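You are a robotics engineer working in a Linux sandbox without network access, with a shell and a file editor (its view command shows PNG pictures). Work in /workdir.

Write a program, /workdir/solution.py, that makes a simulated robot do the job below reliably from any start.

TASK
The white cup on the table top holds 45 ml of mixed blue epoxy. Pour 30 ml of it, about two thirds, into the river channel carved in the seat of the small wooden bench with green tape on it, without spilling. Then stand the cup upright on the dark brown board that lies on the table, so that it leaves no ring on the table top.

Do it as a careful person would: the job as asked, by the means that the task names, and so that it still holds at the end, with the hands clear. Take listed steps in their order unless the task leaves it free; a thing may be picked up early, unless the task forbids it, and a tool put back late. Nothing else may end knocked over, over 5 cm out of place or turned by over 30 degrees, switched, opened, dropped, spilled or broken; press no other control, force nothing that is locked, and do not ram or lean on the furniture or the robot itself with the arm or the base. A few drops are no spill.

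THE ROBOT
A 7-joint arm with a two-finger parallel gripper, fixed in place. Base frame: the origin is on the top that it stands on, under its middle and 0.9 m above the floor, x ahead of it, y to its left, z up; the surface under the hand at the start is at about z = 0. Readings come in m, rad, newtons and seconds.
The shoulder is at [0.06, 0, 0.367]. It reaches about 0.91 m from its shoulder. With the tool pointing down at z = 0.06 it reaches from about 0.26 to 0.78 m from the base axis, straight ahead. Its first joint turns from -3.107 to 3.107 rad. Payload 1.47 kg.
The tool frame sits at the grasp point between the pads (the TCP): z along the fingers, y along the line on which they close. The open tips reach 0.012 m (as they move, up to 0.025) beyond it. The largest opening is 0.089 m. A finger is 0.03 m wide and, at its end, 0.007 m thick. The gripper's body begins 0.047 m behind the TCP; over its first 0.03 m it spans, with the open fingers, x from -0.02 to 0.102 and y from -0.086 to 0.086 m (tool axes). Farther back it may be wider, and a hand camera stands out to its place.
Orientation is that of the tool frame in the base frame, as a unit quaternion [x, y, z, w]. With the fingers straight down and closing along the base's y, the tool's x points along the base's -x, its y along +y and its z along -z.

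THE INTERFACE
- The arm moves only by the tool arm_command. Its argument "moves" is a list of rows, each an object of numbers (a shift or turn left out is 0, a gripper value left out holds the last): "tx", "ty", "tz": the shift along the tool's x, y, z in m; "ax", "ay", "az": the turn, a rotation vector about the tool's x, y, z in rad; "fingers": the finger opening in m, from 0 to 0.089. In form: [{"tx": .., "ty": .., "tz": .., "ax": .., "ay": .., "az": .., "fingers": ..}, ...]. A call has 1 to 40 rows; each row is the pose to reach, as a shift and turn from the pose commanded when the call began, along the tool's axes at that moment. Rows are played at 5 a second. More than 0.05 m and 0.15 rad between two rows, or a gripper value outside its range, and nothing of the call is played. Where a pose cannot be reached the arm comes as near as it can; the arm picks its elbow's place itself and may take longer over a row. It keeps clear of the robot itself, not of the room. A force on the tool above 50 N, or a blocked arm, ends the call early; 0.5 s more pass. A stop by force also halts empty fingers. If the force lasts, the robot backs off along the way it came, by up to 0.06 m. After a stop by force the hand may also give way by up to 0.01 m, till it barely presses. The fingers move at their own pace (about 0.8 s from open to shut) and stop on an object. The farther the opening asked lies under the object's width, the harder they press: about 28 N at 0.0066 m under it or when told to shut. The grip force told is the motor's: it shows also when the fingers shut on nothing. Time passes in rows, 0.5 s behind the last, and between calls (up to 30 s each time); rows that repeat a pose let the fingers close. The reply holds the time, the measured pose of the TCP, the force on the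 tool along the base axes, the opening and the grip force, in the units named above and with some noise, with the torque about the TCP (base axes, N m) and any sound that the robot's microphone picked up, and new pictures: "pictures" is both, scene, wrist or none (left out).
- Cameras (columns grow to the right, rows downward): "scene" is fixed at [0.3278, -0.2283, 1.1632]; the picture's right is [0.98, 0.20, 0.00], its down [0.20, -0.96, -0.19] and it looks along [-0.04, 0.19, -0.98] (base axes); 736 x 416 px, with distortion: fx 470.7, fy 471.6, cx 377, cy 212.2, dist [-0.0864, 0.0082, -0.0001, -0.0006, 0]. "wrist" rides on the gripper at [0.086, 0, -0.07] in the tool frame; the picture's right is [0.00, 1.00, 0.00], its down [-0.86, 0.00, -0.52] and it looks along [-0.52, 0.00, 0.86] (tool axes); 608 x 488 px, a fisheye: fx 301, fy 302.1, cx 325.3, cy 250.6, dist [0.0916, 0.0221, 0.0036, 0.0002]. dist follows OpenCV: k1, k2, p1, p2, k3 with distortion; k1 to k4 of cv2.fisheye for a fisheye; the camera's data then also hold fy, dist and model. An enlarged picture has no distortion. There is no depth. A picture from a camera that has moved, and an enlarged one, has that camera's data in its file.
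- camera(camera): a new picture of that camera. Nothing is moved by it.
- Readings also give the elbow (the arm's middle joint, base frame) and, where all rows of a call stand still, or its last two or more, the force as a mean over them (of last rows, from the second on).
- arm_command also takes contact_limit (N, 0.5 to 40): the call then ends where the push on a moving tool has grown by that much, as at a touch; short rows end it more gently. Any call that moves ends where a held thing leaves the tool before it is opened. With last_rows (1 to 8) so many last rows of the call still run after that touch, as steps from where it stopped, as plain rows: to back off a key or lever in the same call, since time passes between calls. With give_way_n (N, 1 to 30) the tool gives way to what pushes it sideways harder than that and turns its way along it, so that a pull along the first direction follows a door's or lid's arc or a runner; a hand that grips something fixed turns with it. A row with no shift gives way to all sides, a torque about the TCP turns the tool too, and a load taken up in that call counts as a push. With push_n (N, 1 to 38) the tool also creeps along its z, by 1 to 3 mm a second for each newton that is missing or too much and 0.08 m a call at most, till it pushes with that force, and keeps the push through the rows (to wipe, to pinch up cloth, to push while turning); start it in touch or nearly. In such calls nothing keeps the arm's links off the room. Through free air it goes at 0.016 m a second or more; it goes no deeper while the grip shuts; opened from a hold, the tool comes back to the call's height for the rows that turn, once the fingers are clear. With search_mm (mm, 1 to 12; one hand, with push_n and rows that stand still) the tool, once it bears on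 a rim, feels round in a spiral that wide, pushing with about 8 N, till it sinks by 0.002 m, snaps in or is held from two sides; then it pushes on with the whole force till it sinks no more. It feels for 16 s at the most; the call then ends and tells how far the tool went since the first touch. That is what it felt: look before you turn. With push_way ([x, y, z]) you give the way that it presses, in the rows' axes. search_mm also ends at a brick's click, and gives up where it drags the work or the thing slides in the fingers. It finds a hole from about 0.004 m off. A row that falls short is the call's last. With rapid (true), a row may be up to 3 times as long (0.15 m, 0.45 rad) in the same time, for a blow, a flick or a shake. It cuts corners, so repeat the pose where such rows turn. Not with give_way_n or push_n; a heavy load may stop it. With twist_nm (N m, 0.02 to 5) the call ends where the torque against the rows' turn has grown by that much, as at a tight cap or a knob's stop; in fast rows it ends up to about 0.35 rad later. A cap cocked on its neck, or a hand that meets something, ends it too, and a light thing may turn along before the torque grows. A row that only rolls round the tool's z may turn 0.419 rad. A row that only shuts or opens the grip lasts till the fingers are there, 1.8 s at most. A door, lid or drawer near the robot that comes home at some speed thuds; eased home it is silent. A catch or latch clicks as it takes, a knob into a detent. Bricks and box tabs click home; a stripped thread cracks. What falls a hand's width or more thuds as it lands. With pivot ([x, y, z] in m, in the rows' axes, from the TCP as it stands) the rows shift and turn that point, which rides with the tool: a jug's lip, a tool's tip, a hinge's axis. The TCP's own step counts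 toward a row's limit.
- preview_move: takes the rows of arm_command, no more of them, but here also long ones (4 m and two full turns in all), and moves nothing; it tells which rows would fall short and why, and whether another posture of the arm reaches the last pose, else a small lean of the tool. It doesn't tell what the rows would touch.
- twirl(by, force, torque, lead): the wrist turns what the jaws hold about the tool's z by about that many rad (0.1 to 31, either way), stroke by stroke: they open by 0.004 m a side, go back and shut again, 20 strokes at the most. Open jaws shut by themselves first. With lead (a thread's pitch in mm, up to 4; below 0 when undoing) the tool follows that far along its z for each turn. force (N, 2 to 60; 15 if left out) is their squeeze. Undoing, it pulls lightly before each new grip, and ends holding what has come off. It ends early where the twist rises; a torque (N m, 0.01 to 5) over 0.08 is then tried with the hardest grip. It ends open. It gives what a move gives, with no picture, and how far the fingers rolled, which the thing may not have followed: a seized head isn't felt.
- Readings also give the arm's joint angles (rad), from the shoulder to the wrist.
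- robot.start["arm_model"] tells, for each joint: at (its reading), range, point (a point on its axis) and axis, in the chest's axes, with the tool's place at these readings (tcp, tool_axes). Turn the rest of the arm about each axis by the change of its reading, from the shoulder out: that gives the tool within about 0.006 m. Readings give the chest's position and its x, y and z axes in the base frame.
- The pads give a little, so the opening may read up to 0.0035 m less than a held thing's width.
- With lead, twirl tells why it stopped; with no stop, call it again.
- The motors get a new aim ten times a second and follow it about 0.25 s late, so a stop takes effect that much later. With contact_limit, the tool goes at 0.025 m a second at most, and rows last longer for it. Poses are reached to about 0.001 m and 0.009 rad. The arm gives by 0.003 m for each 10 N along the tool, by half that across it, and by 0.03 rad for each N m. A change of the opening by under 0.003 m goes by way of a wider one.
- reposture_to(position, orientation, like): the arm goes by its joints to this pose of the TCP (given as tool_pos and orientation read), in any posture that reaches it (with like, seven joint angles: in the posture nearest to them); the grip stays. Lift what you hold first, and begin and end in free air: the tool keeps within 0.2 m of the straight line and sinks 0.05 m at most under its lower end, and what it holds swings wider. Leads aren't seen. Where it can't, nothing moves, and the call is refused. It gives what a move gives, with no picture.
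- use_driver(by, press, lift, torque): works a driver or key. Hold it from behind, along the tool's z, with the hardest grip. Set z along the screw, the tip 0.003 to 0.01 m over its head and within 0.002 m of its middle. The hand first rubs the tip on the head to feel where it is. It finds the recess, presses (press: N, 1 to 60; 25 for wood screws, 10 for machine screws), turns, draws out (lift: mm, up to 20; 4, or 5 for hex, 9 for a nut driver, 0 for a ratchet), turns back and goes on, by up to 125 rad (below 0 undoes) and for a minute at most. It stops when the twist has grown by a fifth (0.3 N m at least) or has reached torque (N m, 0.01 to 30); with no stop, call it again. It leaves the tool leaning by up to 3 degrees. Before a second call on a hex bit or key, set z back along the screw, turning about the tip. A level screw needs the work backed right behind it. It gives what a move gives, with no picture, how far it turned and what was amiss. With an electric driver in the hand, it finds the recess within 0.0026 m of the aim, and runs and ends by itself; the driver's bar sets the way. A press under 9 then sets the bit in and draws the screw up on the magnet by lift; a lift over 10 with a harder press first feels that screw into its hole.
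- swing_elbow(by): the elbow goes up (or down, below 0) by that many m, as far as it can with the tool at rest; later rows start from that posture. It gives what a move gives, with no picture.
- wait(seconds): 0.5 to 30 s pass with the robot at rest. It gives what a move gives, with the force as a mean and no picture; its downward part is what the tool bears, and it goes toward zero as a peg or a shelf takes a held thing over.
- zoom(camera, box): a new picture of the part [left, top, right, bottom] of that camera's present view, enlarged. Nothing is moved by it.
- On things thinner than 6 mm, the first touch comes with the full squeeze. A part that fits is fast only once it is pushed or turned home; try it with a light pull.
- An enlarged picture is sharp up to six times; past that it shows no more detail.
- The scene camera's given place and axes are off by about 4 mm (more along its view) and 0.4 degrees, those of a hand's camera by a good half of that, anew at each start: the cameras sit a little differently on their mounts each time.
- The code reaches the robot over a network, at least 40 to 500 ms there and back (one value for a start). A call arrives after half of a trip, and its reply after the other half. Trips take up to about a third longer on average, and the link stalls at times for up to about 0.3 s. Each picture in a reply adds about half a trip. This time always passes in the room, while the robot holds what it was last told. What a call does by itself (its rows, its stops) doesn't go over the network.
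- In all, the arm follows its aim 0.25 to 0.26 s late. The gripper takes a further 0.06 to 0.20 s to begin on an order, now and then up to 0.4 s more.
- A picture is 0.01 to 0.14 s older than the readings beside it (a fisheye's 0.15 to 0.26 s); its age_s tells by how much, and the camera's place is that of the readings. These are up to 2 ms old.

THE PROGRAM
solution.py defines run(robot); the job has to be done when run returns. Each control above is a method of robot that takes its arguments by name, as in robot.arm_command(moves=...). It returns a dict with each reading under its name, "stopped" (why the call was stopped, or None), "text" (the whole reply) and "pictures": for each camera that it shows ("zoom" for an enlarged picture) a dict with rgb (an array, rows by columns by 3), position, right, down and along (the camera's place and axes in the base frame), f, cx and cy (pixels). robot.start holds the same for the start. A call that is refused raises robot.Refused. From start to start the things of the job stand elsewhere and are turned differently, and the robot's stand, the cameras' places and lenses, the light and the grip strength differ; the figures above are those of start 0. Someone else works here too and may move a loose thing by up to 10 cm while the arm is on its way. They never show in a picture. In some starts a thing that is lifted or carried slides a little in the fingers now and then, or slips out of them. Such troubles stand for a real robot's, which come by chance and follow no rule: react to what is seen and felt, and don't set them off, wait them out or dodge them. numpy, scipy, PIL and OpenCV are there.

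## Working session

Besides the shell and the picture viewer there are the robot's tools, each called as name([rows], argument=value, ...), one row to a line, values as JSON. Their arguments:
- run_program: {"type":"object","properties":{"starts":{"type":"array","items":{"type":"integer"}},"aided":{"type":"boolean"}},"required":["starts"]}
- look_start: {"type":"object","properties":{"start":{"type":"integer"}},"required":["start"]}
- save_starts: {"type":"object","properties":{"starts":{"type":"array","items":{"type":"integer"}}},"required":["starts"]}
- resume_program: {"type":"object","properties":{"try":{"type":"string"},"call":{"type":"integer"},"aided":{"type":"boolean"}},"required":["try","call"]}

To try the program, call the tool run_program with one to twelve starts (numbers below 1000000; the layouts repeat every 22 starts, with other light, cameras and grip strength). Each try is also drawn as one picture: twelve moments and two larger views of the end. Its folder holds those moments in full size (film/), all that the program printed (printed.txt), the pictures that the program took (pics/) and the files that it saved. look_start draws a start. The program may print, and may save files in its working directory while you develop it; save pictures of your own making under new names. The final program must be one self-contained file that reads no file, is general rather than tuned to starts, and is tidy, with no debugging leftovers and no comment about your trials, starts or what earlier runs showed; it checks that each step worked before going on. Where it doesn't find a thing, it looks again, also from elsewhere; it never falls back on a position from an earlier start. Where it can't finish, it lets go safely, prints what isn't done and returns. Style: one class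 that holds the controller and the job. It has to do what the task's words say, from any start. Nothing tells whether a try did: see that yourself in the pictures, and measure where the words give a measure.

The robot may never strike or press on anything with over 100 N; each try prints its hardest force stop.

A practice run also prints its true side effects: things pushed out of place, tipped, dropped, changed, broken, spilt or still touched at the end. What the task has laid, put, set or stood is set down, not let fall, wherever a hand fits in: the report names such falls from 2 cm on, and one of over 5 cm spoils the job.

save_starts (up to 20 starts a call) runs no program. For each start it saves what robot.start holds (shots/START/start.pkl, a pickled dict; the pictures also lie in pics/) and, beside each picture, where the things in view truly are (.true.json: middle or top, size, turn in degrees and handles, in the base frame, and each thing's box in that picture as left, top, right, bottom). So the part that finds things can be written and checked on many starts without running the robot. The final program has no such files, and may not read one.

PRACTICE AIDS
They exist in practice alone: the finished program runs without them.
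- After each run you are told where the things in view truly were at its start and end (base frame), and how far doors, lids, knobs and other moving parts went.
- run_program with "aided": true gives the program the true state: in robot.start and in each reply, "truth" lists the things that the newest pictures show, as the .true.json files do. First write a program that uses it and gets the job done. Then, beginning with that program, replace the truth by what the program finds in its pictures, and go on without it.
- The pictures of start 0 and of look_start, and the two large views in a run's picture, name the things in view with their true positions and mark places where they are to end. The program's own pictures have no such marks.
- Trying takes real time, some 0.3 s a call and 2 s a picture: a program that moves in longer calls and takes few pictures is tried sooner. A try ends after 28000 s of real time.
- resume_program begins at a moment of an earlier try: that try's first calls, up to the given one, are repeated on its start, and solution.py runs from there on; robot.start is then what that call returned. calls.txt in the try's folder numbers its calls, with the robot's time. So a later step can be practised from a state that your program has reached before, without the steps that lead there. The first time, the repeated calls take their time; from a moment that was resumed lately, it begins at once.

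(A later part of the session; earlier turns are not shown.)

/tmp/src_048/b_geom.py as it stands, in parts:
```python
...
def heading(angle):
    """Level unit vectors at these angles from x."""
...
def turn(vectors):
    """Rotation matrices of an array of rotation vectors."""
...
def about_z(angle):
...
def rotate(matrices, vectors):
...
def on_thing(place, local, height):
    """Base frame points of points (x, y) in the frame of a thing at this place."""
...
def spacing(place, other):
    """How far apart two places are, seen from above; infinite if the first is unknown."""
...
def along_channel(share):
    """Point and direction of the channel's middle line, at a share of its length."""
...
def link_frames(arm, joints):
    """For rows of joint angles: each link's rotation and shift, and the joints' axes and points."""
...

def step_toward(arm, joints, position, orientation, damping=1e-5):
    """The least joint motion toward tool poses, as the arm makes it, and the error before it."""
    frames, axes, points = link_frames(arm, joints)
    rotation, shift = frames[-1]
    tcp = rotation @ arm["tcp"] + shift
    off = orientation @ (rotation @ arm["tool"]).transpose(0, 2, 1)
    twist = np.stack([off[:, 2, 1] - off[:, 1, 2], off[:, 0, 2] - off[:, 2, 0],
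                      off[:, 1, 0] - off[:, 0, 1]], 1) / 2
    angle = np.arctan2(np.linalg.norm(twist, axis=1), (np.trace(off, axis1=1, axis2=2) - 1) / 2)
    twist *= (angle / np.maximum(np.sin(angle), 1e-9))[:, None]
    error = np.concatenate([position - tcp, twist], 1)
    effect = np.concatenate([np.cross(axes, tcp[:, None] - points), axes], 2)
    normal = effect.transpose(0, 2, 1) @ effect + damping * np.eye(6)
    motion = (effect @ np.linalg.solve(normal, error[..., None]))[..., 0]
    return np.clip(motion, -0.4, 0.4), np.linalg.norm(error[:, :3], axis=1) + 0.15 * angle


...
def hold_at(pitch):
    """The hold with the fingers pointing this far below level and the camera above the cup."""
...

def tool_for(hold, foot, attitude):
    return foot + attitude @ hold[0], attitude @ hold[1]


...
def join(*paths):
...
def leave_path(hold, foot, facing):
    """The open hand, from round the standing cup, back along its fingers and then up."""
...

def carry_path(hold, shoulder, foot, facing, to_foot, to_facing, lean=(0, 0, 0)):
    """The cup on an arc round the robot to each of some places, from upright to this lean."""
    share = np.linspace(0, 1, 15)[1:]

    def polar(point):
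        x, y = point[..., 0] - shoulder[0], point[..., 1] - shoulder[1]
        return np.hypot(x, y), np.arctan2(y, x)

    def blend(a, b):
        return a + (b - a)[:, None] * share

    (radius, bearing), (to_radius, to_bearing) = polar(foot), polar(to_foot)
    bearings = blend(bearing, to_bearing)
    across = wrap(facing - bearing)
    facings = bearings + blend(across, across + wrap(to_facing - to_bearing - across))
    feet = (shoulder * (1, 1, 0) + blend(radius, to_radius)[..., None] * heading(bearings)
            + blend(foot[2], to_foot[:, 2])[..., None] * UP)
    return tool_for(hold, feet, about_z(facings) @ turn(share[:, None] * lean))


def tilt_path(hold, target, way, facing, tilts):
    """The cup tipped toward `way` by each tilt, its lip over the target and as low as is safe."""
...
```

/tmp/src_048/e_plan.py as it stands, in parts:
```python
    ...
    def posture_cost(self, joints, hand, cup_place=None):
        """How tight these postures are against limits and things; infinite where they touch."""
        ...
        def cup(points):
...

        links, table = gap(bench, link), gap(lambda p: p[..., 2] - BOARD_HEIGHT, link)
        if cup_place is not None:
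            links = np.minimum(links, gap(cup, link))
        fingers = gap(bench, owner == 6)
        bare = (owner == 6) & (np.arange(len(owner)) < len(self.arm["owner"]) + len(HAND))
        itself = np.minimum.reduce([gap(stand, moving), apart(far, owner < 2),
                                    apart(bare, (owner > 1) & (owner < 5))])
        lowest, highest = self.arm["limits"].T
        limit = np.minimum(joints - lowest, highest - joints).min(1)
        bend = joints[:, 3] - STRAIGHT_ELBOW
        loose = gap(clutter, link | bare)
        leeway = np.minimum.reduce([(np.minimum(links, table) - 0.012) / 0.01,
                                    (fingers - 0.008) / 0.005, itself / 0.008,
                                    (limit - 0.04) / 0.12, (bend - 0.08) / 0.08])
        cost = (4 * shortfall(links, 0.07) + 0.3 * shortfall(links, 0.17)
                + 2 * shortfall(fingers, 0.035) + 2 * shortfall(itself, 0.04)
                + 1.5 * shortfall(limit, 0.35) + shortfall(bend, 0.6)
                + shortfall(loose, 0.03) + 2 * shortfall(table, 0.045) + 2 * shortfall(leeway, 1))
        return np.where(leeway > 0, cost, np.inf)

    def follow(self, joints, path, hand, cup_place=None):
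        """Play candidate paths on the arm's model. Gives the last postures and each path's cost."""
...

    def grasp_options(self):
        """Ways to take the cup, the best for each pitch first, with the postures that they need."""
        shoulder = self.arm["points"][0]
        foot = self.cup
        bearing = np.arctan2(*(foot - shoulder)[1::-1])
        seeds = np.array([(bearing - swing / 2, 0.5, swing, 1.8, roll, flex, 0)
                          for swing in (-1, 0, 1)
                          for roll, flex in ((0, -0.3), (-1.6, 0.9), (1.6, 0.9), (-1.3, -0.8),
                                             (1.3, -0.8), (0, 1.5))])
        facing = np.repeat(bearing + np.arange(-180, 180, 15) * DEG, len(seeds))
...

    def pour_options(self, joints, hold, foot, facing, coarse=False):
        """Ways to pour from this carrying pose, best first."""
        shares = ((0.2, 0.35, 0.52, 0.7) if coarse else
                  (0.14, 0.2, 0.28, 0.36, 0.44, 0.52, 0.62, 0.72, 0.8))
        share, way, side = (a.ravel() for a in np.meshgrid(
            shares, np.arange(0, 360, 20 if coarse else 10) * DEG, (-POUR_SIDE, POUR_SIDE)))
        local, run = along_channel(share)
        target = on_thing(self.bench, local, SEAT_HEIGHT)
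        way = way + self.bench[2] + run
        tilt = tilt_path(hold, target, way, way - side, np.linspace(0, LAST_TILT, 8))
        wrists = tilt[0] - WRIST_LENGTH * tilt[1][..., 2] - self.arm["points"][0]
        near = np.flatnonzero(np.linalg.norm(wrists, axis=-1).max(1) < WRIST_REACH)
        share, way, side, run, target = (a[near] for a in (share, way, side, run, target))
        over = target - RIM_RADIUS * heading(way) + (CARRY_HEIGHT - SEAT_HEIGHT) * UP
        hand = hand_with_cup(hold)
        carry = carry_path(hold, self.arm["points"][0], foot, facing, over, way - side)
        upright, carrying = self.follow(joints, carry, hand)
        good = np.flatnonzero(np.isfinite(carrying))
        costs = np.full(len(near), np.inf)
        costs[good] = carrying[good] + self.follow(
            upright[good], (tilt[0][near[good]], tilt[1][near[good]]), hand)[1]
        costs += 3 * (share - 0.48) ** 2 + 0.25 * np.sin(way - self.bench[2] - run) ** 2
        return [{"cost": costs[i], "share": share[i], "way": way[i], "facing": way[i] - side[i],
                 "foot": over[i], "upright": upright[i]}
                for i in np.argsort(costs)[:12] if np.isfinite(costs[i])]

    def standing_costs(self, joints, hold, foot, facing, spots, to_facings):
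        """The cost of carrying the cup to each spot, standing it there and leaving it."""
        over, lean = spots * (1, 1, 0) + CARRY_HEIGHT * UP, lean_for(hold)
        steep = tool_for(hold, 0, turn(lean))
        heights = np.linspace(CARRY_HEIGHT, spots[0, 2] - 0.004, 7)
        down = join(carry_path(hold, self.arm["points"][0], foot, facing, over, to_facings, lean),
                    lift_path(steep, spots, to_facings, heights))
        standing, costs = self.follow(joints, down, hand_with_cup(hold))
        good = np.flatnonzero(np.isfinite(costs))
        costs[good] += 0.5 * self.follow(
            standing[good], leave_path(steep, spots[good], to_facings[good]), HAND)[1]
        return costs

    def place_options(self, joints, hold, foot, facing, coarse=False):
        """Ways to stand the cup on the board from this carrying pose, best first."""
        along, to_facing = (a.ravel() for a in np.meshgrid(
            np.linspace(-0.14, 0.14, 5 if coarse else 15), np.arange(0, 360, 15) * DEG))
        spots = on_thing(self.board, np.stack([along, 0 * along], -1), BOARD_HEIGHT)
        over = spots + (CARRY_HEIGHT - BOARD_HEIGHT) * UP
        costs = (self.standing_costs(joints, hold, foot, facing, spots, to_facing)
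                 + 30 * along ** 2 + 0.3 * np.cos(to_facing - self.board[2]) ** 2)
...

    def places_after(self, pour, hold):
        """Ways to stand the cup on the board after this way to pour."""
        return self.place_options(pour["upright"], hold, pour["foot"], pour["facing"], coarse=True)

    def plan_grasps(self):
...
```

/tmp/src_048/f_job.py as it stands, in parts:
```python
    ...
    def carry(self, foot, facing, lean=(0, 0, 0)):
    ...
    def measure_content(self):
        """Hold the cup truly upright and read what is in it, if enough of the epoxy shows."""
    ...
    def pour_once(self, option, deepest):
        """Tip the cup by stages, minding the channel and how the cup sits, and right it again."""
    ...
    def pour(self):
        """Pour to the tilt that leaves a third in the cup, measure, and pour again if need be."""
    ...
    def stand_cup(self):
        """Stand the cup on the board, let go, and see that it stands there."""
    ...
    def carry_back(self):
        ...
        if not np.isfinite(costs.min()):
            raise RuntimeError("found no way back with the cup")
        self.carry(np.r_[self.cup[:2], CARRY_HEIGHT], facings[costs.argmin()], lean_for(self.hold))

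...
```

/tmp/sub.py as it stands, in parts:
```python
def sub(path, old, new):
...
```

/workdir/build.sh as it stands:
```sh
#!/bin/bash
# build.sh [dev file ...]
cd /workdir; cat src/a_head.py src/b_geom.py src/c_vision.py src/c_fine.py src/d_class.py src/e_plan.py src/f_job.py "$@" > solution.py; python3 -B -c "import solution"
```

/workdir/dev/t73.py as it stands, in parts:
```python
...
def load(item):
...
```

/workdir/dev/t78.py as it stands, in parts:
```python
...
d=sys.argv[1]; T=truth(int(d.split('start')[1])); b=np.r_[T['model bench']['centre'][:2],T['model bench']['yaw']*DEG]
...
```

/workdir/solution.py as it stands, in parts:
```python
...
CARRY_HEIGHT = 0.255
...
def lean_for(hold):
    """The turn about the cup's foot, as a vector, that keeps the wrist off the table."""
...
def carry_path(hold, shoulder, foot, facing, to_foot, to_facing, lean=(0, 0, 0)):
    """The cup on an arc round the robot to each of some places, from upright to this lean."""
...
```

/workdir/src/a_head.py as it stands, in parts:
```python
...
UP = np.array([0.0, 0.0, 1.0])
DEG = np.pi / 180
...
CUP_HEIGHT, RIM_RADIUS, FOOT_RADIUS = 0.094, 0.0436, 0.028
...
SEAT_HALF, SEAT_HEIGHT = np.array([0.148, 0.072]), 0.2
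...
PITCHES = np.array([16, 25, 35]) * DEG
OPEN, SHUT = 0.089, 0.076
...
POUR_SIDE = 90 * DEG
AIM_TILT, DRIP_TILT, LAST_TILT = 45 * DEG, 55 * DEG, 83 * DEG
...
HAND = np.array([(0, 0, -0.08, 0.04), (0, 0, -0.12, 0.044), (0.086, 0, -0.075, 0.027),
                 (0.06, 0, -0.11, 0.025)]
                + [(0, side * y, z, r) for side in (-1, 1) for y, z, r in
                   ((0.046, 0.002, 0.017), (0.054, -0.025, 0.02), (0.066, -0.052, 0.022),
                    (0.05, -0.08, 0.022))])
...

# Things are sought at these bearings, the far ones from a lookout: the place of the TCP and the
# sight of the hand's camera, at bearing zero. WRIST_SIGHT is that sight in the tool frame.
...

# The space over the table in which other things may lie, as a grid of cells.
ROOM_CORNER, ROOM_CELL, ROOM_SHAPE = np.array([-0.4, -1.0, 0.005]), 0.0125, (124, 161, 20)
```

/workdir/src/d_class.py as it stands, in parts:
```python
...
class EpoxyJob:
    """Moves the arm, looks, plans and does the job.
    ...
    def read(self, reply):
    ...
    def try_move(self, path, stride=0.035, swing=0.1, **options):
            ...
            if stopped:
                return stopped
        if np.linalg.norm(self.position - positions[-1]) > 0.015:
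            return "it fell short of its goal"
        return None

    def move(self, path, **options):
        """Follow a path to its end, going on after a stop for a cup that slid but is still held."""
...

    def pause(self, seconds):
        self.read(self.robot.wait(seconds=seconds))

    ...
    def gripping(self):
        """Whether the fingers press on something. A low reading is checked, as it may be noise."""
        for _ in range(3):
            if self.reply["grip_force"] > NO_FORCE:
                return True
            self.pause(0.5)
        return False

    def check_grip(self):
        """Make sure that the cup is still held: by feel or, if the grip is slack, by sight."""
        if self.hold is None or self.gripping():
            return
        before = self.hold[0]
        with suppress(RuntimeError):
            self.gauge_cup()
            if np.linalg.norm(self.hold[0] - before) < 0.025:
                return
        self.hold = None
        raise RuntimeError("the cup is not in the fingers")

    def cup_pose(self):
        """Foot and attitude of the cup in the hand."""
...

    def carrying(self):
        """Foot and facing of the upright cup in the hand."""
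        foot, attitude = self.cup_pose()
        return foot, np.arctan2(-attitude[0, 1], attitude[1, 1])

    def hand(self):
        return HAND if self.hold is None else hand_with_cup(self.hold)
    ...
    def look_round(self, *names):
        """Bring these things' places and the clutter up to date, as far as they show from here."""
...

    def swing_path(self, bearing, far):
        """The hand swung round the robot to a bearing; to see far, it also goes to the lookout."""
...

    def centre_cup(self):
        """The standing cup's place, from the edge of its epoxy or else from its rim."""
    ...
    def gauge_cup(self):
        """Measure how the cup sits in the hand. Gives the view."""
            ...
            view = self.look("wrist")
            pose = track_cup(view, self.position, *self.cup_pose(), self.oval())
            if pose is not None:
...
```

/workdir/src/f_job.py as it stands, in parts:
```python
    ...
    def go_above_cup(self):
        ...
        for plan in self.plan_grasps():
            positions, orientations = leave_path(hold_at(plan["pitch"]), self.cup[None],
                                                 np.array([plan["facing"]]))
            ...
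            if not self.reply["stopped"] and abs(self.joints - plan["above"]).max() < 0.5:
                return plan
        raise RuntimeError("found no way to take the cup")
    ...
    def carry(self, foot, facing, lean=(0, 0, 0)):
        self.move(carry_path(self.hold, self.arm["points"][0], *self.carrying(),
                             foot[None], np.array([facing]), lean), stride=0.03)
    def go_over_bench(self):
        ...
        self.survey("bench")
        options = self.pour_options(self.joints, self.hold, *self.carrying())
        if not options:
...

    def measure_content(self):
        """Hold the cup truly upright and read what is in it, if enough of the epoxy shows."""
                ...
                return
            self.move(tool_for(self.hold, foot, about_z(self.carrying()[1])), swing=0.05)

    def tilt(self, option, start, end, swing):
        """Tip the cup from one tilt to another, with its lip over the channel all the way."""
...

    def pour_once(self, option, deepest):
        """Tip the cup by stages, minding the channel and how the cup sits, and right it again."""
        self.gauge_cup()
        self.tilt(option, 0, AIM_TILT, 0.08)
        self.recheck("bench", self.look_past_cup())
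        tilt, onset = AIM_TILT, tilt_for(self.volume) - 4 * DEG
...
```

View /workdir/out/t.png

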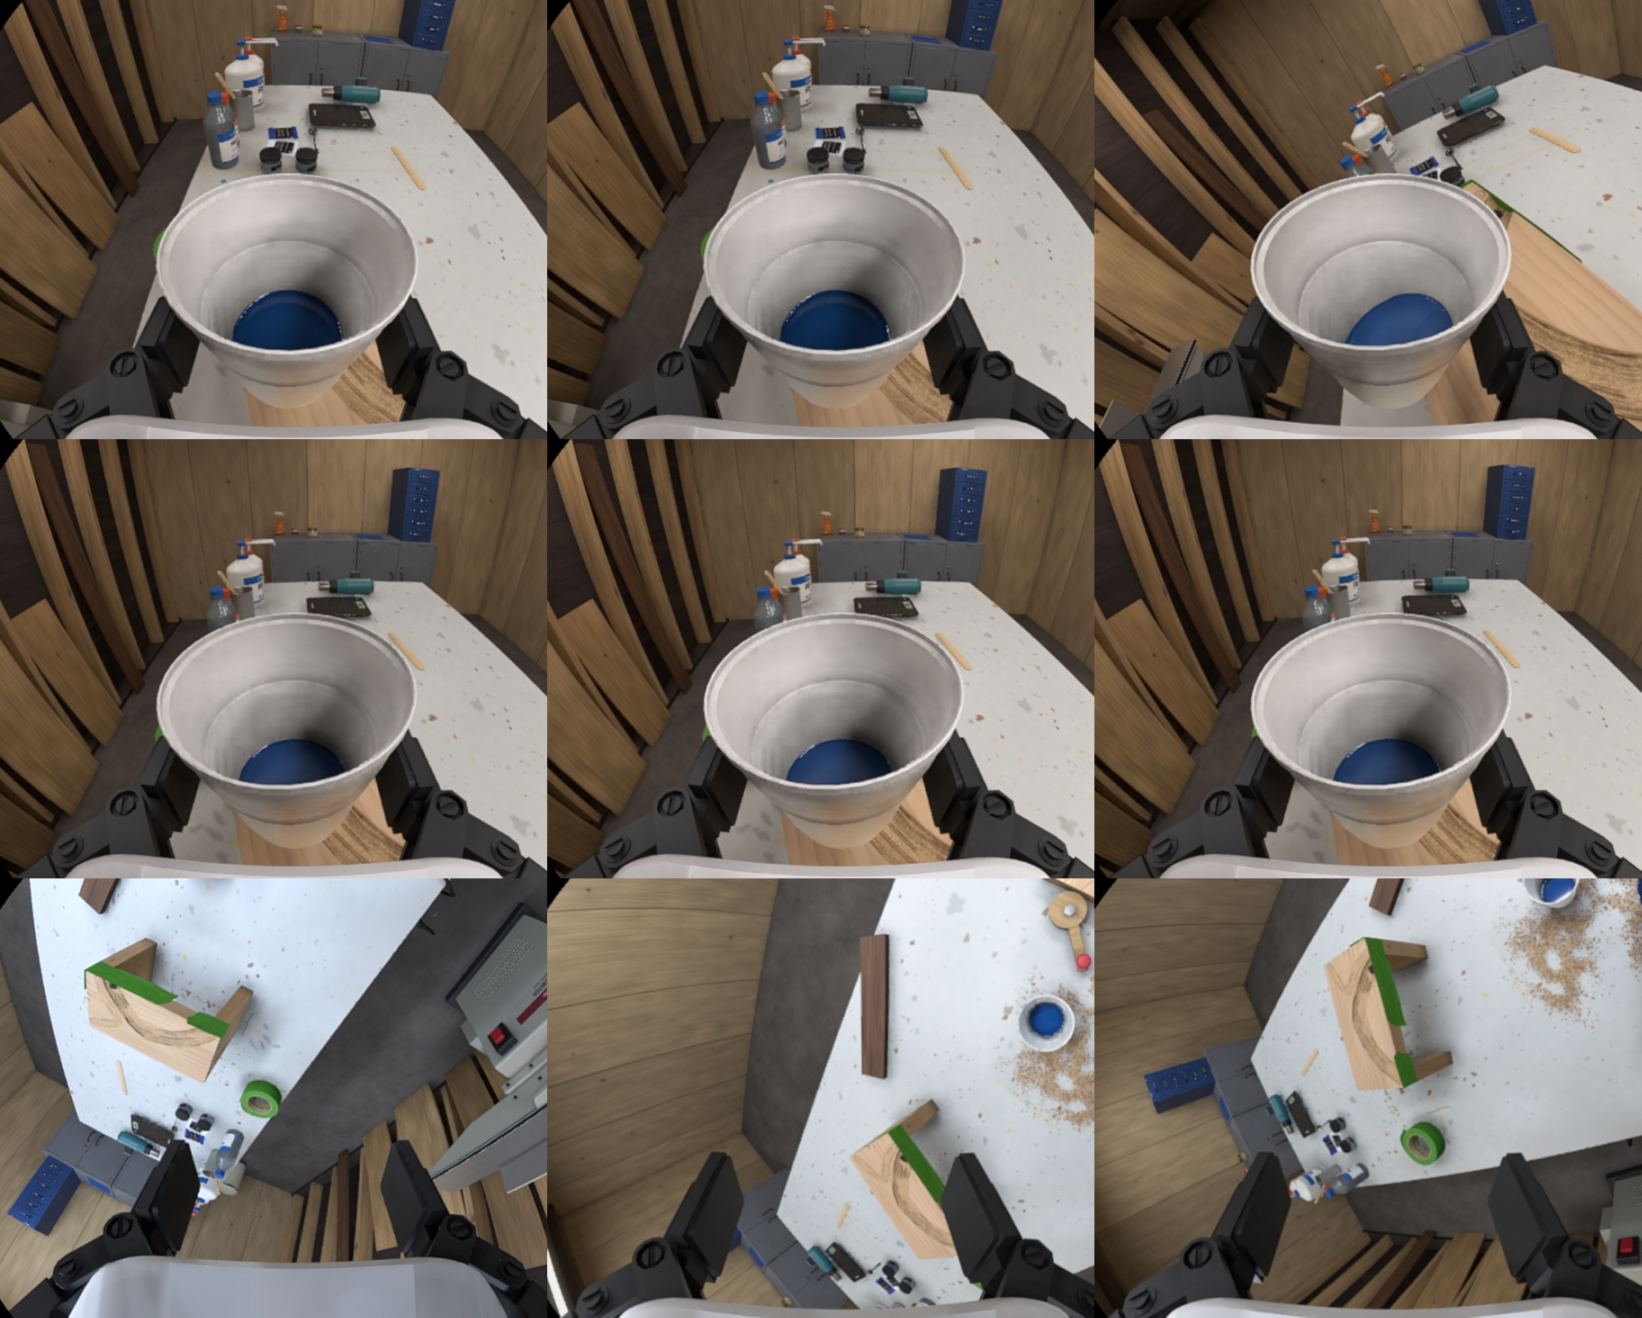

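View /workdir/runs/057_start20/film.png

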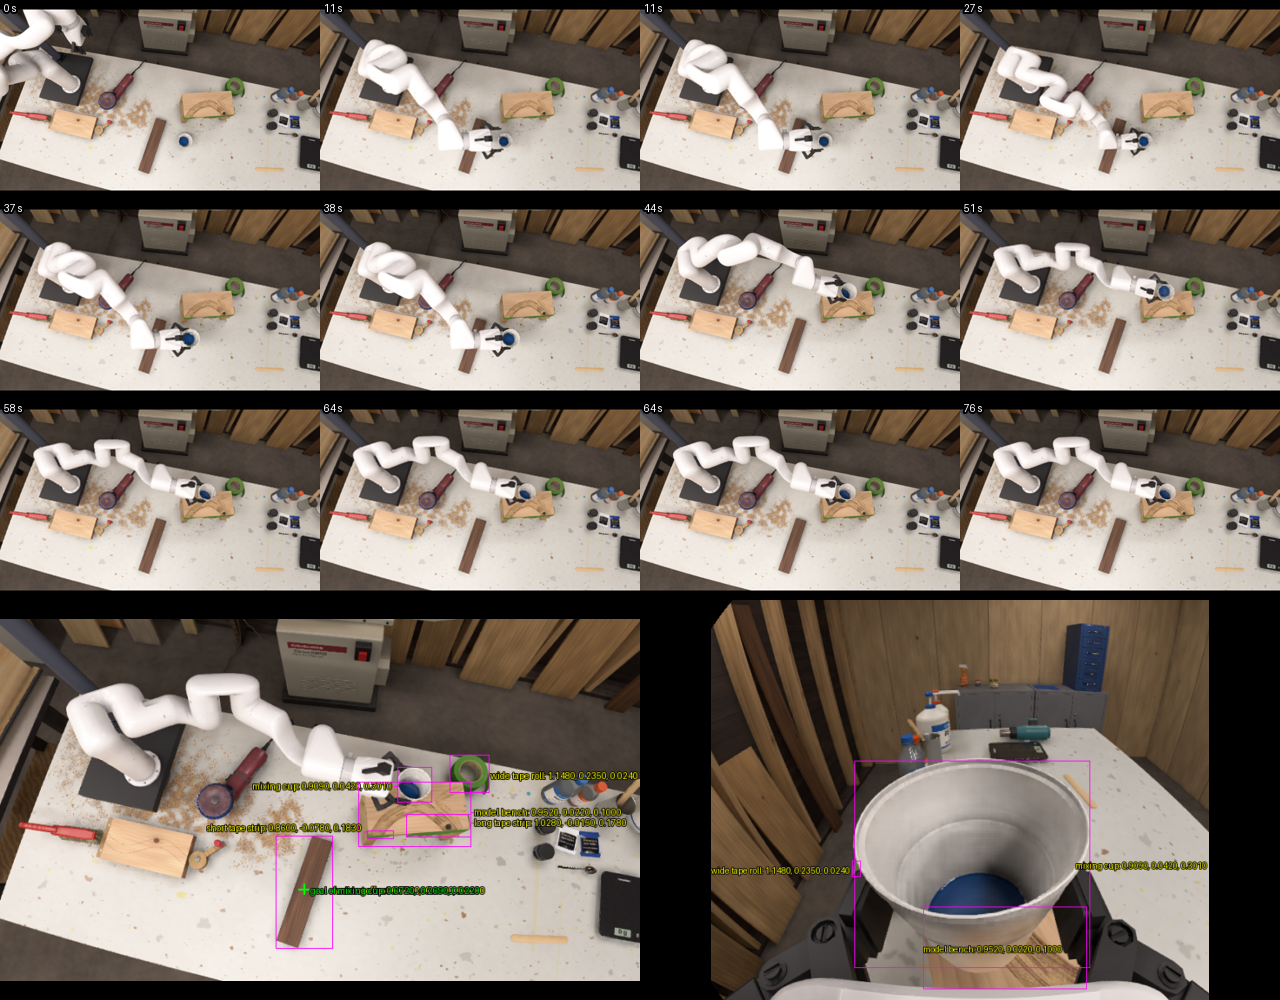

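```bash
cd /workdir; export OMP_NUM_THREADS=1 OPENBLAS_NUM_THREADS=1; python dev/t78.py runs/057_start166 | tail -2; python dev/t78.py runs/057_start15 2>&1| grep wrist | head -9; for f in runs/057_start20/pics/0{20,23,27,28,31,35,38,43}_wrist.json; do python -c "
import json,sys;d=json.load(open('$f'));print(d['position'],d['along'],d['right'])"; done
cat > dev/x19.py <<'E'


def run(robot):
    import pickle
    j = EpoxyJob(robot); j.opening = SHUT; j.hold = hold_at(PITCHES[0])
    j.gauge_cup()
    print(j.joints, j.position, j.orientation, j.hold, j.cup_pose(), j.arm["limits"])
    pickle.dump((j.joints, j.position, j.orientation, j.hold), open("state.pkl", "wb"))
E
./build.sh dev/x19.py
```

```text
021_scene.json [ 0.1  -0.52  1.15] vis 1.00 score 0.74 off 0.380 -2.25 False 55/144 5/70 col -0.04 0.11 0.11
022_wrist.json [ 0.43 -0.21  0.57] vis 1.00 score 1.24 off 0.005 0.02 False 66/144 47/70 col -0.12 0.33 0.18
002_wrist.json [ 0.06 -0.33  0.59] vis 0.96 score 1.15 off 0.008 -0.03 False 73/104 36/70 col -0.26 0.37 0.20
006_wrist.json [ 0.38 -0.08  0.59] vis 0.59 score 1.20 off 0.002 0.05 False 68/73 37/54 col -0.06 0.33 0.17
010_wrist.json [ 0.22 -0.29  0.59] vis 0.29 score 0.81 off 0.093 1.36 False 19/46 16/21 col -0.55 0.32 0.17
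014_wrist.json [ 0.   -0.33  0.59] vis 0.51 score 1.09 off 0.020 -0.12 False 39/69 21/32 col -0.27 0.36 0.19
018_wrist.json [ 0.27 -0.38  0.59] vis 0.00 score 0.48 off 0.501 1.88 False 0/0 0/0 col 0.00 0.00 0.00
022_wrist.json [ 0.42 -0.23  0.59] vis 0.53 score 1.26 off 0.008 -0.12 False 32/84 16/15 col -0.21 0.37 0.19
026_wrist.json [ 0.49 -0.03  0.59] vis 1.00 score 1.29 off 0.005 -0.03 True 90/144 55/70 col -0.14 0.36 0.18
030_wrist.json [ 0.54 -0.15  0.46] vis 0.00 score 0.93 off 0.554 -0.82 False 0/0 0/0 col 0.00 0.00 0.00
033_wrist.json [ 0.54 -0.16  0.28] vis 0.00 score 0.83 off 0.995 -1.26 False 0/0 0/0 col 0.00 0.00 0.00
[0.8149, -0.2172, 0.4157] [0.6552, 0.1807, -0.7335] [0.2671, -0.9636, 0.0012]
[0.8149, -0.2172, 0.4154] [0.6552, 0.1809, -0.7335] [0.2672, -0.9636, 0.0011]
[0.8561, 0.0498, 0.4152] [0.6744, -0.0062, -0.7383] [0.0005, -1.0, 0.0089]
[0.8561, 0.0497, 0.4152] [0.6744, -0.006, -0.7384] [0.0007, -1.0, 0.0087]
[0.8325, 0.0166, 0.3791] [0.8016, 0.2758, -0.5305] [-0.0134, -0.8787, -0.4771]
[0.832, 0.0413, 0.4014] [0.8186, 0.0092, -0.5744] [-0.0128, -0.9994, -0.0341]
[0.832, 0.0413, 0.4013] [0.8186, 0.0092, -0.5744] [-0.0128, -0.9994, -0.0341]
[0.8322, 0.0411, 0.4033] [0.8142, 0.0143, -0.5803] [-0.0116, -0.9991, -0.0409]
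```

resume_program(try="057_start20", call=27)

```text
start 20: the program ran to its end; ended at 58 s after 1 calls; force stops 0; side effects: mixing cup is still touched; picture: runs/058_start20/film.png
truly, at the start (base frame, m): mixing cup middle [0.866, -0.204, 0.047], turned 96.0 degrees; model bench middle [0.952, 0.022, 0.1], turned 15.0 degrees; walnut offcut middle [0.672, -0.269, 0.01], turned -7.0 degrees; rasp disc middle [0.333, -0.057, 0.101], turned to 0.0 degrees (shut 0.0, open 360.0)
truly, at the end (base frame, m): mixing cup middle [0.909, 0.042, 0.301], turned 77.0 degrees; model bench middle [0.952, 0.022, 0.1], turned 15.0 degrees; walnut offcut middle [0.672, -0.269, 0.01], turned -7.0 degrees; short tape strip middle [0.86, -0.078, 0.183], turned 15.0 degrees; long tape strip middle [1.028, -0.015, 0.178], turned 15.0 degrees; wide tape roll middle [1.148, 0.235, 0.024], turned 0.0 degrees
truly, parts that move: rasp disc turns from 0 (shut) to 360 (open) degrees: 0 at the start, 0 to 0 on the way, 0 at the end
[ 0.744  1.948 -1.908  1.166  3.053  0.375 -0.955] [0.8953 0.043  0.3114] [[ 0.06910744 -0.00965602  0.99756249]
 [-0.03421315 -0.99938787 -0.00730353]
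 [ 0.99702238 -0.03362503 -0.0693955 ]] (array([-0.0100199 , -0.00201882,  0.05683144]), array([[ 0.0729613 ,  0.00188275,  0.997333  ],
       [-0.04108989, -0.99914348,  0.00489216],
       [ 0.99648797, -0.04133724, -0.07282144]])) (array([0.90553485, 0.04446128, 0.2545898 ]), array([[ 0.99992598,  0.01168837, -0.00338005],
       [-0.01166188,  0.99990196,  0.00775079],
       [ 0.00347031, -0.0077108 ,  0.99996425]])) [[-3.05433  3.05433]
 [-2.02458  2.05949]
 [-3.05433  3.05433]
 [-0.05236  3.15905]
 [-3.05433  3.05433]
 [-1.65806  3.10669]
 [-3.05433  3.05433]]
```

resume_program(try="057_start20", call=19)

```text
start 20: the program ran to its end; ended at 44 s after 1 calls; force stops 0; side effects: mixing cup is still touched; picture: runs/059_start20/film.png
truly, at the start (base frame, m): mixing cup middle [0.866, -0.204, 0.047], turned 96.0 degrees; model bench middle [0.952, 0.022, 0.1], turned 15.0 degrees; walnut offcut middle [0.672, -0.269, 0.01], turned -7.0 degrees; rasp disc middle [0.333, -0.057, 0.101], turned to 0.0 degrees (shut 0.0, open 360.0)
truly, at the end (base frame, m): mixing cup middle [0.909, 0.048, 0.3], turned 78.0 degrees; model bench middle [0.952, 0.022, 0.1], turned 15.0 degrees; walnut offcut middle [0.672, -0.269, 0.01], turned -7.0 degrees; short tape strip middle [0.86, -0.078, 0.183], turned 15.0 degrees; long tape strip middle [1.028, -0.015, 0.178], turned 15.0 degrees; wide tape roll middle [1.148, 0.235, 0.024], turned 0.0 degrees
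truly, parts that move: rasp disc turns from 0 (shut) to 360 (open) degrees: 0 at the start, 0 to 0 on the way, 0 at the end
[ 0.489  1.108 -0.682  0.965  2.583  0.091 -1.983] [0.8984 0.0472 0.3132] [[ 0.28421784  0.00121895  0.95875896]
 [ 0.00840053 -0.99996397 -0.00121895]
 [ 0.95872293  0.00840053 -0.28421784]] (array([-0.01031052, -0.00433521,  0.05717713]), array([[ 0.09268914, -0.00117802,  0.9956944 ],
       [ 0.00963033, -0.99995146, -0.00207955],
       [ 0.99564852,  0.00978162, -0.0926733 ]])) (array([0.89741182, 0.05161744, 0.25511528]), array([[ 9.80973393e-01, -4.75561253e-04,  1.94141641e-01],
       [ 7.42920485e-04,  9.99998873e-01, -1.30432868e-03],
       [-1.94140802e-01,  1.42374354e-03,  9.80972641e-01]])) [[-3.05433  3.05433]
 [-2.02458  2.05949]
 [-3.05433  3.05433]
 [-0.05236  3.15905]
 [-3.05433  3.05433]
 [-1.65806  3.10669]
 [-3.05433  3.05433]]
```

```bash
cd /workdir; ./build.sh; cat > dev/t81.py <<'E'
import sys; sys.path.insert(0,'dev'); sys.path.insert(0,'.')
from t73 import *
np.set_printoptions(precision=2,suppress=True,linewidth=160)
def job(f):
    j,v,T=load((20,'wrist')); j.joints,j.position,j.orientation,j.hold=pickle.load(open(f,'rb'))
    j.bench=np.array([.956,.026,.272]); j.board=np.array([.674,-.27,1.456]); j.cup=np.array([.867,-.202,0]); return j
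if __name__=='__main__':
    j=job('runs/059_start20/state.pkl'); print(j.joints,j.cup_pose())
    foot,fa=j.carrying()
    for side in (-1,):
        way=np.array([fa+side*POUR_SIDE]); tg=(np.array([.905,.05,.2])+RIM_RADIUS*heading(way))
        p=tilt_path(j.hold,tg,way,np.array([fa]),np.linspace(0,LAST_TILT,14)); q=j.joints[None]
        for s in range(14):
            for _ in range(6): q=q+step_toward(j.arm,q,p[0][:,s],p[1][:,s])[0]
            print(s,q,j.posture_cost(q,j.hand()))
    for j in (j,job('runs/058_start20/state.pkl')):
        print([round(o['cost'],1) for o in j.pour_options(j.joints,j.hold,*j.carrying())],[round(o['cost'],1) for o in j.place_options(j.joints,j.hold,*j.carrying())])
E
export OMP_NUM_THREADS=1 OPENBLAS_NUM_THREADS=1; python dev/t81.py
```

```text
[ 0.49  1.11 -0.68  0.96  2.58  0.09 -1.98] (array([0.9 , 0.05, 0.26]), array([[ 0.98, -0.  ,  0.19],
       [ 0.  ,  1.  , -0.  ],
       [-0.19,  0.  ,  0.98]]))
0 [[ 0.67  1.21 -1.03  1.16  3.18  0.36 -2.24]] [inf]
1 [[ 0.66  1.18 -0.98  1.17  3.18  0.37 -2.19]] [inf]
2 [[ 0.64  1.16 -0.93  1.17  3.19  0.38 -2.13]] [inf]
3 [[ 0.62  1.14 -0.89  1.18  3.19  0.4  -2.07]] [inf]
4 [[ 0.6   1.12 -0.84  1.19  3.2   0.42 -2.01]] [inf]
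5 [[ 0.58  1.1  -0.79  1.19  3.2   0.45 -1.95]] [inf]
6 [[ 0.55  1.09 -0.74  1.2   3.2   0.47 -1.89]] [inf]
7 [[ 0.52  1.07 -0.7   1.21  3.2   0.49 -1.81]] [inf]
8 [[ 0.5   1.05 -0.65  1.22  3.18  0.51 -1.74]] [inf]
9 [[ 0.47  1.02 -0.61  1.23  3.17  0.52 -1.66]] [inf]
10 [[ 0.44  1.   -0.57  1.24  3.15  0.54 -1.58]] [inf]
11 [[ 0.41  0.98 -0.52  1.25  3.14  0.55 -1.49]] [inf]
12 [[ 0.38  0.96 -0.48  1.26  3.13  0.57 -1.41]] [inf]
13 [[ 0.35  0.95 -0.44  1.26  3.12  0.59 -1.33]] [inf]
[] [np.float64(3.7), np.float64(3.8), np.float64(4.0), np.float64(4.0), np.float64(4.1), np.float64(4.2), np.float64(4.2)]
[np.float64(4.2), np.float64(4.3), np.float64(5.0), np.float64(5.1)] []
```

```bash
cd /workdir; cmp solution.py /tmp/plain_057.py && echo same057; cat > dev/t82.py <<'E'
import sys; sys.path.insert(0,'dev'); sys.path.insert(0,'.')
from t81 import *
j=job('runs/058_start20/state.pkl'); foot,fa=j.carrying(); sh=j.arm['points'][0]
for tf in (-.5,0,.3):
    p=carry_path(j.hold,sh,foot,fa,np.array([[.674,-.27,CARRY_HEIGHT]]),np.array([tf]),lean_for(j.hold)); q=j.joints[None]
    for s in range(14):
        for _ in range(6): q=q+step_toward(j.arm,q,p[0][:,s],p[1][:,s])[0]
        if s in (0,1,2,4,8,13): print(tf,s,q,j.posture_cost(q,j.hand()))
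E
export OMP_NUM_THREADS=1 OPENBLAS_NUM_THREADS=1; python dev/t82.py
```

```text
same057
-0.5 0 [[ 0.77  1.95 -1.87  1.27  3.02  0.43 -0.94]] [inf]
-0.5 1 [[ 0.79  1.96 -1.85  1.35  3.    0.48 -0.93]] [2.54]
-0.5 2 [[ 0.81  1.96 -1.83  1.43  2.97  0.52 -0.92]] [1.8]
-0.5 4 [[ 0.83  1.96 -1.79  1.57  2.93  0.59 -0.91]] [1.32]
-0.5 8 [[ 0.86  1.95 -1.72  1.82  2.85  0.71 -0.89]] [1.04]
-0.5 13 [[ 0.87  1.92 -1.67  2.07  2.75  0.84 -0.89]] [0.55]
0 0 [[ 0.77  1.97 -1.89  1.29  3.07  0.49 -0.96]] [inf]
0 1 [[ 0.78  1.99 -1.88  1.4   3.09  0.58 -0.97]] [inf]
0 2 [[ 0.78  2.01 -1.87  1.49  3.1   0.67 -0.98]] [inf]
0 4 [[ 0.78  2.04 -1.85  1.65  3.13  0.85 -1.  ]] [inf]
0 8 [[ 0.72  2.07 -1.81  1.9   3.16  1.17 -1.03]] [inf]
0 13 [[ 0.59  2.09 -1.78  2.13  3.19  1.55 -1.07]] [inf]
0.3 0 [[ 0.76  1.98 -1.9   1.31  3.1   0.52 -0.97]] [inf]
0.3 1 [[ 0.77  2.01 -1.9   1.42  3.14  0.64 -0.99]] [inf]
0.3 2 [[ 0.76  2.03 -1.89  1.51  3.17  0.77 -1.01]] [inf]
0.3 4 [[ 0.73  2.06 -1.87  1.67  3.22  0.99 -1.04]] [inf]
0.3 8 [[ 0.59  2.09 -1.85  1.87  3.3   1.41 -1.09]] [inf]
0.3 13 [[ 0.34  2.08 -1.85  1.99  3.37  1.89 -1.15]] [inf]
```

```bash
cd /workdir; python - <<'E'
import sys; sys.path.insert(0,'/tmp')
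from sub import sub
s=open('src/d_class.py').read()
a=s.index('    def swing_path(self'); b=s.index('    def centre_cup(self')
s=s[:a]+'''    def viewpoints(self):
        """Stop at one place to look from after another: here, round the robot, then farther out."""
        yield
        for bearing in SWING_BEARINGS:
            path = swing_path(self.arm["points"][0], self.position, self.orientation, bearing)
            if self.can_follow(path):
                self.move(path)
                yield
        for bearing in LOOKOUT_BEARINGS:
            if self.hold is None and self.reposture(np.r_[bearing, LOOKOUT]):
                yield

    def survey(self, *names):
        """Look for these things, and look again from elsewhere while any is missing."""
        for _ in self.viewpoints():
            self.look_round(*names)
            names = sorted(self.lost.intersection(names))
            if not names:
                return
        # The search is over only once the empty hand has been to the lookouts.
        failure = LookupError if self.hold is None else RuntimeError
        raise failure("found no " + " and no ".join(names))

'''+s[b:]
open('src/d_class.py','w').write(s)
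sub('src/d_class.py','''        if np.linalg.norm(self.position - positions[-1]) > 0.015:
''','''        if (np.linalg.norm(self.position - positions[-1]) > 0.015
                or (turns[-1].inv() * Rotation.from_matrix(self.orientation)).magnitude() > 0.07):
''')
sub('src/d_class.py','''    def pause(self, seconds):
''','''    def reposture(self, joints):
        """Take the arm to this posture by its joints. Gives whether it got there."""
        rotation, shift = (part[0] for part in link_frames(self.arm, joints[None])[0][-1])
        try:
            self.read(self.robot.reposture_to(
                position=(rotation @ self.arm["tcp"] + shift).tolist(), like=joints.tolist(),
                orientation=Rotation.from_matrix(rotation @ self.arm["tool"]).as_quat().tolist()))
        except self.robot.Refused:
            return False
        return not self.reply["stopped"] and abs(self.joints - joints).max() < 0.5

    def pause(self, seconds):
''')
sub('src/d_class.py','''    def carrying(self):
        """Foot and facing of the upright cup in the hand."""
        foot, attitude = self.cup_pose()
        return foot, np.arctan2(-attitude[0, 1], attitude[1, 1])

''','')
s=open('src/a_head.py').read()
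a=s.index('# Things are sought at these'); b=s.index('# The space over the table in which')
s=s[:a]+'''# A missing thing is sought with the arm at these bearings. The lookout is the posture of its
# other joints that holds the hand's camera high and far out, looking down.
SWING_BEARINGS, LOOKOUT_BEARINGS = (0.8, 0, -0.8, -1.5, 1.5), (0, -0.6, -1.2, 0.6, 1.2)
LOOKOUT = (0, 0, 0, 0, 0, 0)

'''+s[b:]
open('src/a_head.py','w').write(s)

sub('src/b_geom.py','''def tool_for(hold, foot, attitude):
''','''def facing_of(attitude):
    return np.arctan2(-attitude[0, 1], attitude[1, 1])


def tool_for(hold, foot, attitude):
''')
sub('src/b_geom.py','''def carry_path(hold, shoulder, foot, facing, to_foot, to_facing, lean=(0, 0, 0)):
    """The cup on an arc round the robot to each of some places, from upright to this lean."""
    share = np.linspace(0, 1, 15)[1:]
''','''def swing_path(shoulder, position, orientation, bearing):
    """The hand swung round the robot to a bearing, drawn in and raised for a wider view."""
    share, middle = np.linspace(0, 1, 13)[1:, None], shoulder * (1, 1, 0)
    reach = position - middle
    goal = np.r_[reach[:2] * min(0.55 / np.hypot(*reach[:2]), 1), max(reach[2], 0.45)]
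    turns = turn(share * (bearing - np.arctan2(reach[1], reach[0])) * UP)
    positions = middle + rotate(turns, reach + share * (goal - reach))
    return positions[None], (turns @ orientation)[None]


def carry_path(hold, shoulder, foot, attitude, to_foot, to_facing, to_lean=(0, 0, 0)):
    """The cup on an arc round the robot to each of some places, where it has this lean."""
    share, facing = np.linspace(0, 1, 15)[1:], facing_of(attitude)
    lean = Rotation.from_matrix(about_z(-facing) @ attitude).as_rotvec()
''')
sub('src/b_geom.py','''about_z(facings) @ turn(share[:, None] * lean))''','''about_z(facings) @ turn(lean + share[:, None] * (to_lean - lean)))''')

E_='src/e_plan.py'
sub(E_,'''        lowest, highest = self.arm["limits"].T
        limit = np.minimum(joints - lowest, highest - joints).min(1)
''','''        # An arm that has run up to a joint's limit may still come away from it.
        limit, least = to_limit(self.arm, joints), min(to_limit(self.arm, self.joints), 0.04)
''')
sub(E_,'(limit - 0.04) / 0.12','(limit - least) / 0.12')
sub('src/b_geom.py','''def step_toward(arm,''','''def to_limit(arm, joints):
    """How far the joint that is nearest to a limit is from it."""
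    return np.minimum(joints - arm["limits"][:, 0], arm["limits"][:, 1] - joints).min(-1)


def step_toward(arm,''')
sub(E_,'''    def grasp_options(self):
''','''    def can_follow(self, path):
        return np.isfinite(self.follow(self.joints, path, self.hand())[1][0])

    def grasp_options(self):
''')
sub(E_,'def pour_options(self, joints, hold, foot, facing, coarse','def pour_options(self, joints, hold, foot, attitude, coarse')
sub(E_,'foot, facing, over, way - side)','foot, attitude, over, way - side)')
sub(E_,'def standing_costs(self, joints, hold, foot, facing, spots','def standing_costs(self, joints, hold, foot, attitude, spots')
sub(E_,'foot, facing, over, to_facings, lean),','foot, attitude, over, to_facings, lean),')
sub(E_,'def place_options(self, joints, hold, foot, facing, coarse','def place_options(self, joints, hold, foot, attitude, coarse')
sub(E_,'self.standing_costs(joints, hold, foot, facing, spots, to_facing)','self.standing_costs(joints, hold, foot, attitude, spots, to_facing)')
sub(E_,'''        return self.place_options(pour["upright"], hold, pour["foot"], pour["facing"], coarse=True)
''','''        return self.place_options(pour["upright"], hold, pour["foot"], about_z(pour["facing"]),
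                                  coarse=True)
''')
F='src/f_job.py'
s=open(F).read()
a=s.index('            positions, orientations = leave_path(hold_at(plan["pitch"]), self.cup[None],'); b=s.index('                return plan')
s=s[:a]+'            if self.reposture(plan["above"]):\n'+s[b:]
a=s.index('        options = self.pour_options(self.joints, self.hold, *self.carrying())'); b=s.index('    def measure_content(self)')
s=s[:a]+'''        for _ in range(3):
            options = self.pour_options(self.joints, self.hold, *self.cup_pose())
            if not options:
                break
            option = next((pour for pour in options[:4] if self.places_after(pour, self.hold)),
                          options[0])
            planned = self.bench
            self.carry(option["foot"], option["facing"])
            # On the way, the bench may have been moved and the cup may have slid.
            self.look_round("bench")
            self.gauge_cup()
            if (spacing(self.bench, planned) < 0.025
                    and self.can_follow(self.tipping(option, np.linspace(0, LAST_TILT, 8)))):
                return option
        self.stand_cup()
        raise RuntimeError("the channel is out of reach with this grip")

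'''+s[b:]
a=s.index('    def tilt(self, option'); b=s.index('    def pour_once(self')
s=s[:a]+'''    def tipping(self, option, tilts):
        """The path through these tilts, with the cup's lip over the channel all the way."""
        target = on_thing(self.bench, along_channel(option["share"])[0], SEAT_HEIGHT)
        return tilt_path(self.hold, target[None], np.array([option["way"]]),
                         np.array([option["facing"]]), tilts)

    def tilt(self, option, start, end, swing):
        self.move(self.tipping(option, np.linspace(start, end, 8)[1:]), stride=0.02, swing=swing)

'''+s[b:]
s=s.replace('about_z(self.carrying()[1])','about_z(facing_of(attitude))').replace('*self.carrying()','*self.cup_pose()')
open(F,'w').write(s)
sub(F,'''        self.gauge_cup()
        self.tilt(option, 0, AIM_TILT, 0.08)
''','''        self.tilt(option, 0, AIM_TILT, 0.08)
''')
E
grep -n "carrying()" src/*; ./build.sh; awk 'length>100' solution.py; cat > dev/t83.py <<'E'
import sys; sys.path.insert(0,'dev'); sys.path.insert(0,'.')
from t81 import *
for f in ('059','058'):
    j=job(f'runs/{f}_start20/state.pkl')
    print([round(float(o['cost']),1) for o in j.pour_options(j.joints,j.hold,*j.cup_pose())],[round(float(o['cost']),1) for o in j.place_options(j.joints,j.hold,*j.cup_pose())],[bool(j.can_follow(swing_path(j.arm['points'][0],j.position,j.orientation,b))) for b in SWING_BEARINGS])
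j.bench=None
for r,z,p in ((.64,.56,55),(.62,.56,50),(.6,.58,50)):
  for roll in (0,1.57,-1.57):
    q=np.array([[0,.3,0,1.3,0,.8,roll]]); R=hold_at(p*DEG)[1]
    for _ in range(60): m,e=step_toward(j.arm,q,np.array([[r,0,z]]),R[None],1e-3); q=q+m
    print(q,e,j.posture_cost(q,HAND),np.array([r,0,z])+R@(.086,0,-.07))
E
export OMP_NUM_THREADS=1 OPENBLAS_NUM_THREADS=1; python dev/t83.py
```

```text
[1.1, 1.2, 1.2, 1.2, 1.2, 1.2, 1.2, 1.2, 1.2, 1.3, 1.3, 1.3] [0.1, 0.1, 0.2, 0.2, 0.2, 0.2, 0.2, 0.2, 0.2, 0.2, 0.2, 0.3] [False, True, True, True, False]
[3.3, 3.4, 3.5, 3.9, 3.9, 4.3, 4.5, 4.6, 5.3] [] [False, True, True, True, False]
[[-0.   -0.08 -0.    1.71  0.    0.9  -0.  ]] [0.] [0.] [0.67 0.   0.67]
[[-0.12 -0.08  0.11  1.71  0.01  0.9  -0.01]] [0.] [0.] [0.67 0.   0.67]
[[ 0.12 -0.08 -0.11  1.71 -0.01  0.9   0.01]] [0.] [0.] [0.67 0.   0.67]
[[-0.   -0.2  -0.    1.89  0.    0.75 -0.  ]] [0.] [0.] [0.64 0.   0.67]
[[ 0.02 -0.2  -0.02  1.89 -0.01  0.75  0.  ]] [0.] [0.] [0.64 0.   0.67]
[[-0.02 -0.2   0.02  1.89  0.01  0.75 -0.  ]] [0.] [0.] [0.64 0.   0.67]
[[-0.   -0.26 -0.    1.89  0.    0.81 -0.  ]] [0.] [0.] [0.62 0.   0.69]
[[ 0.03 -0.26 -0.03  1.89 -0.01  0.81  0.01]] [0.] [0.] [0.62 0.   0.69]
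[[-0.03 -0.26  0.03  1.89  0.01  0.81 -0.01]] [0.] [0.] [0.62 0.   0.69]
```

```bash
cd /workdir; python - <<'E'
import sys; sys.path.insert(0,'/tmp')
from sub import sub
sub('src/a_head.py','LOOKOUT = (0, 0, 0, 0, 0, 0)','LOOKOUT = (0, 0, 1.6, 0, 0.9, 0)')
sub('src/f_job.py','''            raise RuntimeError("found no way back with the cup")
''','''            # With the elbow higher, the next attempt may find a way.
            self.read(self.robot.swing_elbow(by=0.2))
            raise RuntimeError("found no way back with the cup")
''')
E
./build.sh; cp solution.py /tmp/plain_060.py; cat > dev/x20.py <<'E'


def run(robot):
    j = EpoxyJob(robot); j.opening = SHUT; j.hold = hold_at(PITCHES[0])
    j.bench=np.array([.956,.026,.272]); j.board=np.array([.674,-.27,1.456]); j.cup=np.array([.867,-.202,0]); j.lost=set(); j.poured=True
    j.gauge_cup(); j.run(); print(j.joints)
E
./build.sh dev/x20.py
```

```text
(no output)
```

resume_program(try="057_start20", call=27)

```text
start 20: the program ran to its end; ended at 104 s after 35 calls; force stops 0; side effects: mixing cup is still touched; picture: runs/060_start20/film.png
truly, at the start (base frame, m): mixing cup middle [0.866, -0.204, 0.047], turned 96.0 degrees; model bench middle [0.952, 0.022, 0.1], turned 15.0 degrees; walnut offcut middle [0.672, -0.269, 0.01], turned -7.0 degrees; rasp disc middle [0.333, -0.057, 0.101], turned to 0.0 degrees (shut 0.0, open 360.0)
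truly, at the end (base frame, m): mixing cup middle [0.909, 0.042, 0.302], turned 77.0 degrees; model bench middle [0.952, 0.022, 0.1], turned 15.0 degrees; walnut offcut middle [0.672, -0.269, 0.01], turned -7.0 degrees; short tape strip middle [0.86, -0.078, 0.183], turned 15.0 degrees; long tape strip middle [1.028, -0.015, 0.178], turned 15.0 degrees; wide tape roll middle [1.148, 0.235, 0.024], turned 0.0 degrees
truly, parts that move: rasp disc turns from 0 (shut) to 360 (open) degrees: 0 at the start, 0 to 0 on the way, 0 at the end
Trouble: found no way back with the cup.
Trouble: found no way back with the cup.
Trouble: found no way back with the cup.
Trouble: found no way back with the cup.
Trouble: found no way back with the cup.
Trouble: found no way back with the cup.
Trouble: found no way back with the cup.
Trouble: found no way back with the cup.
Not done: 30 ml were to be poured; about 0 ml have left the cup.
Not done: found no safe place to let go of the cup.
[ 0.768  1.868 -1.808  1.161  3.067  0.367 -1.089]
```

```bash
cd /workdir; ./build.sh dev/x18.py
```

```text
(no output)
```

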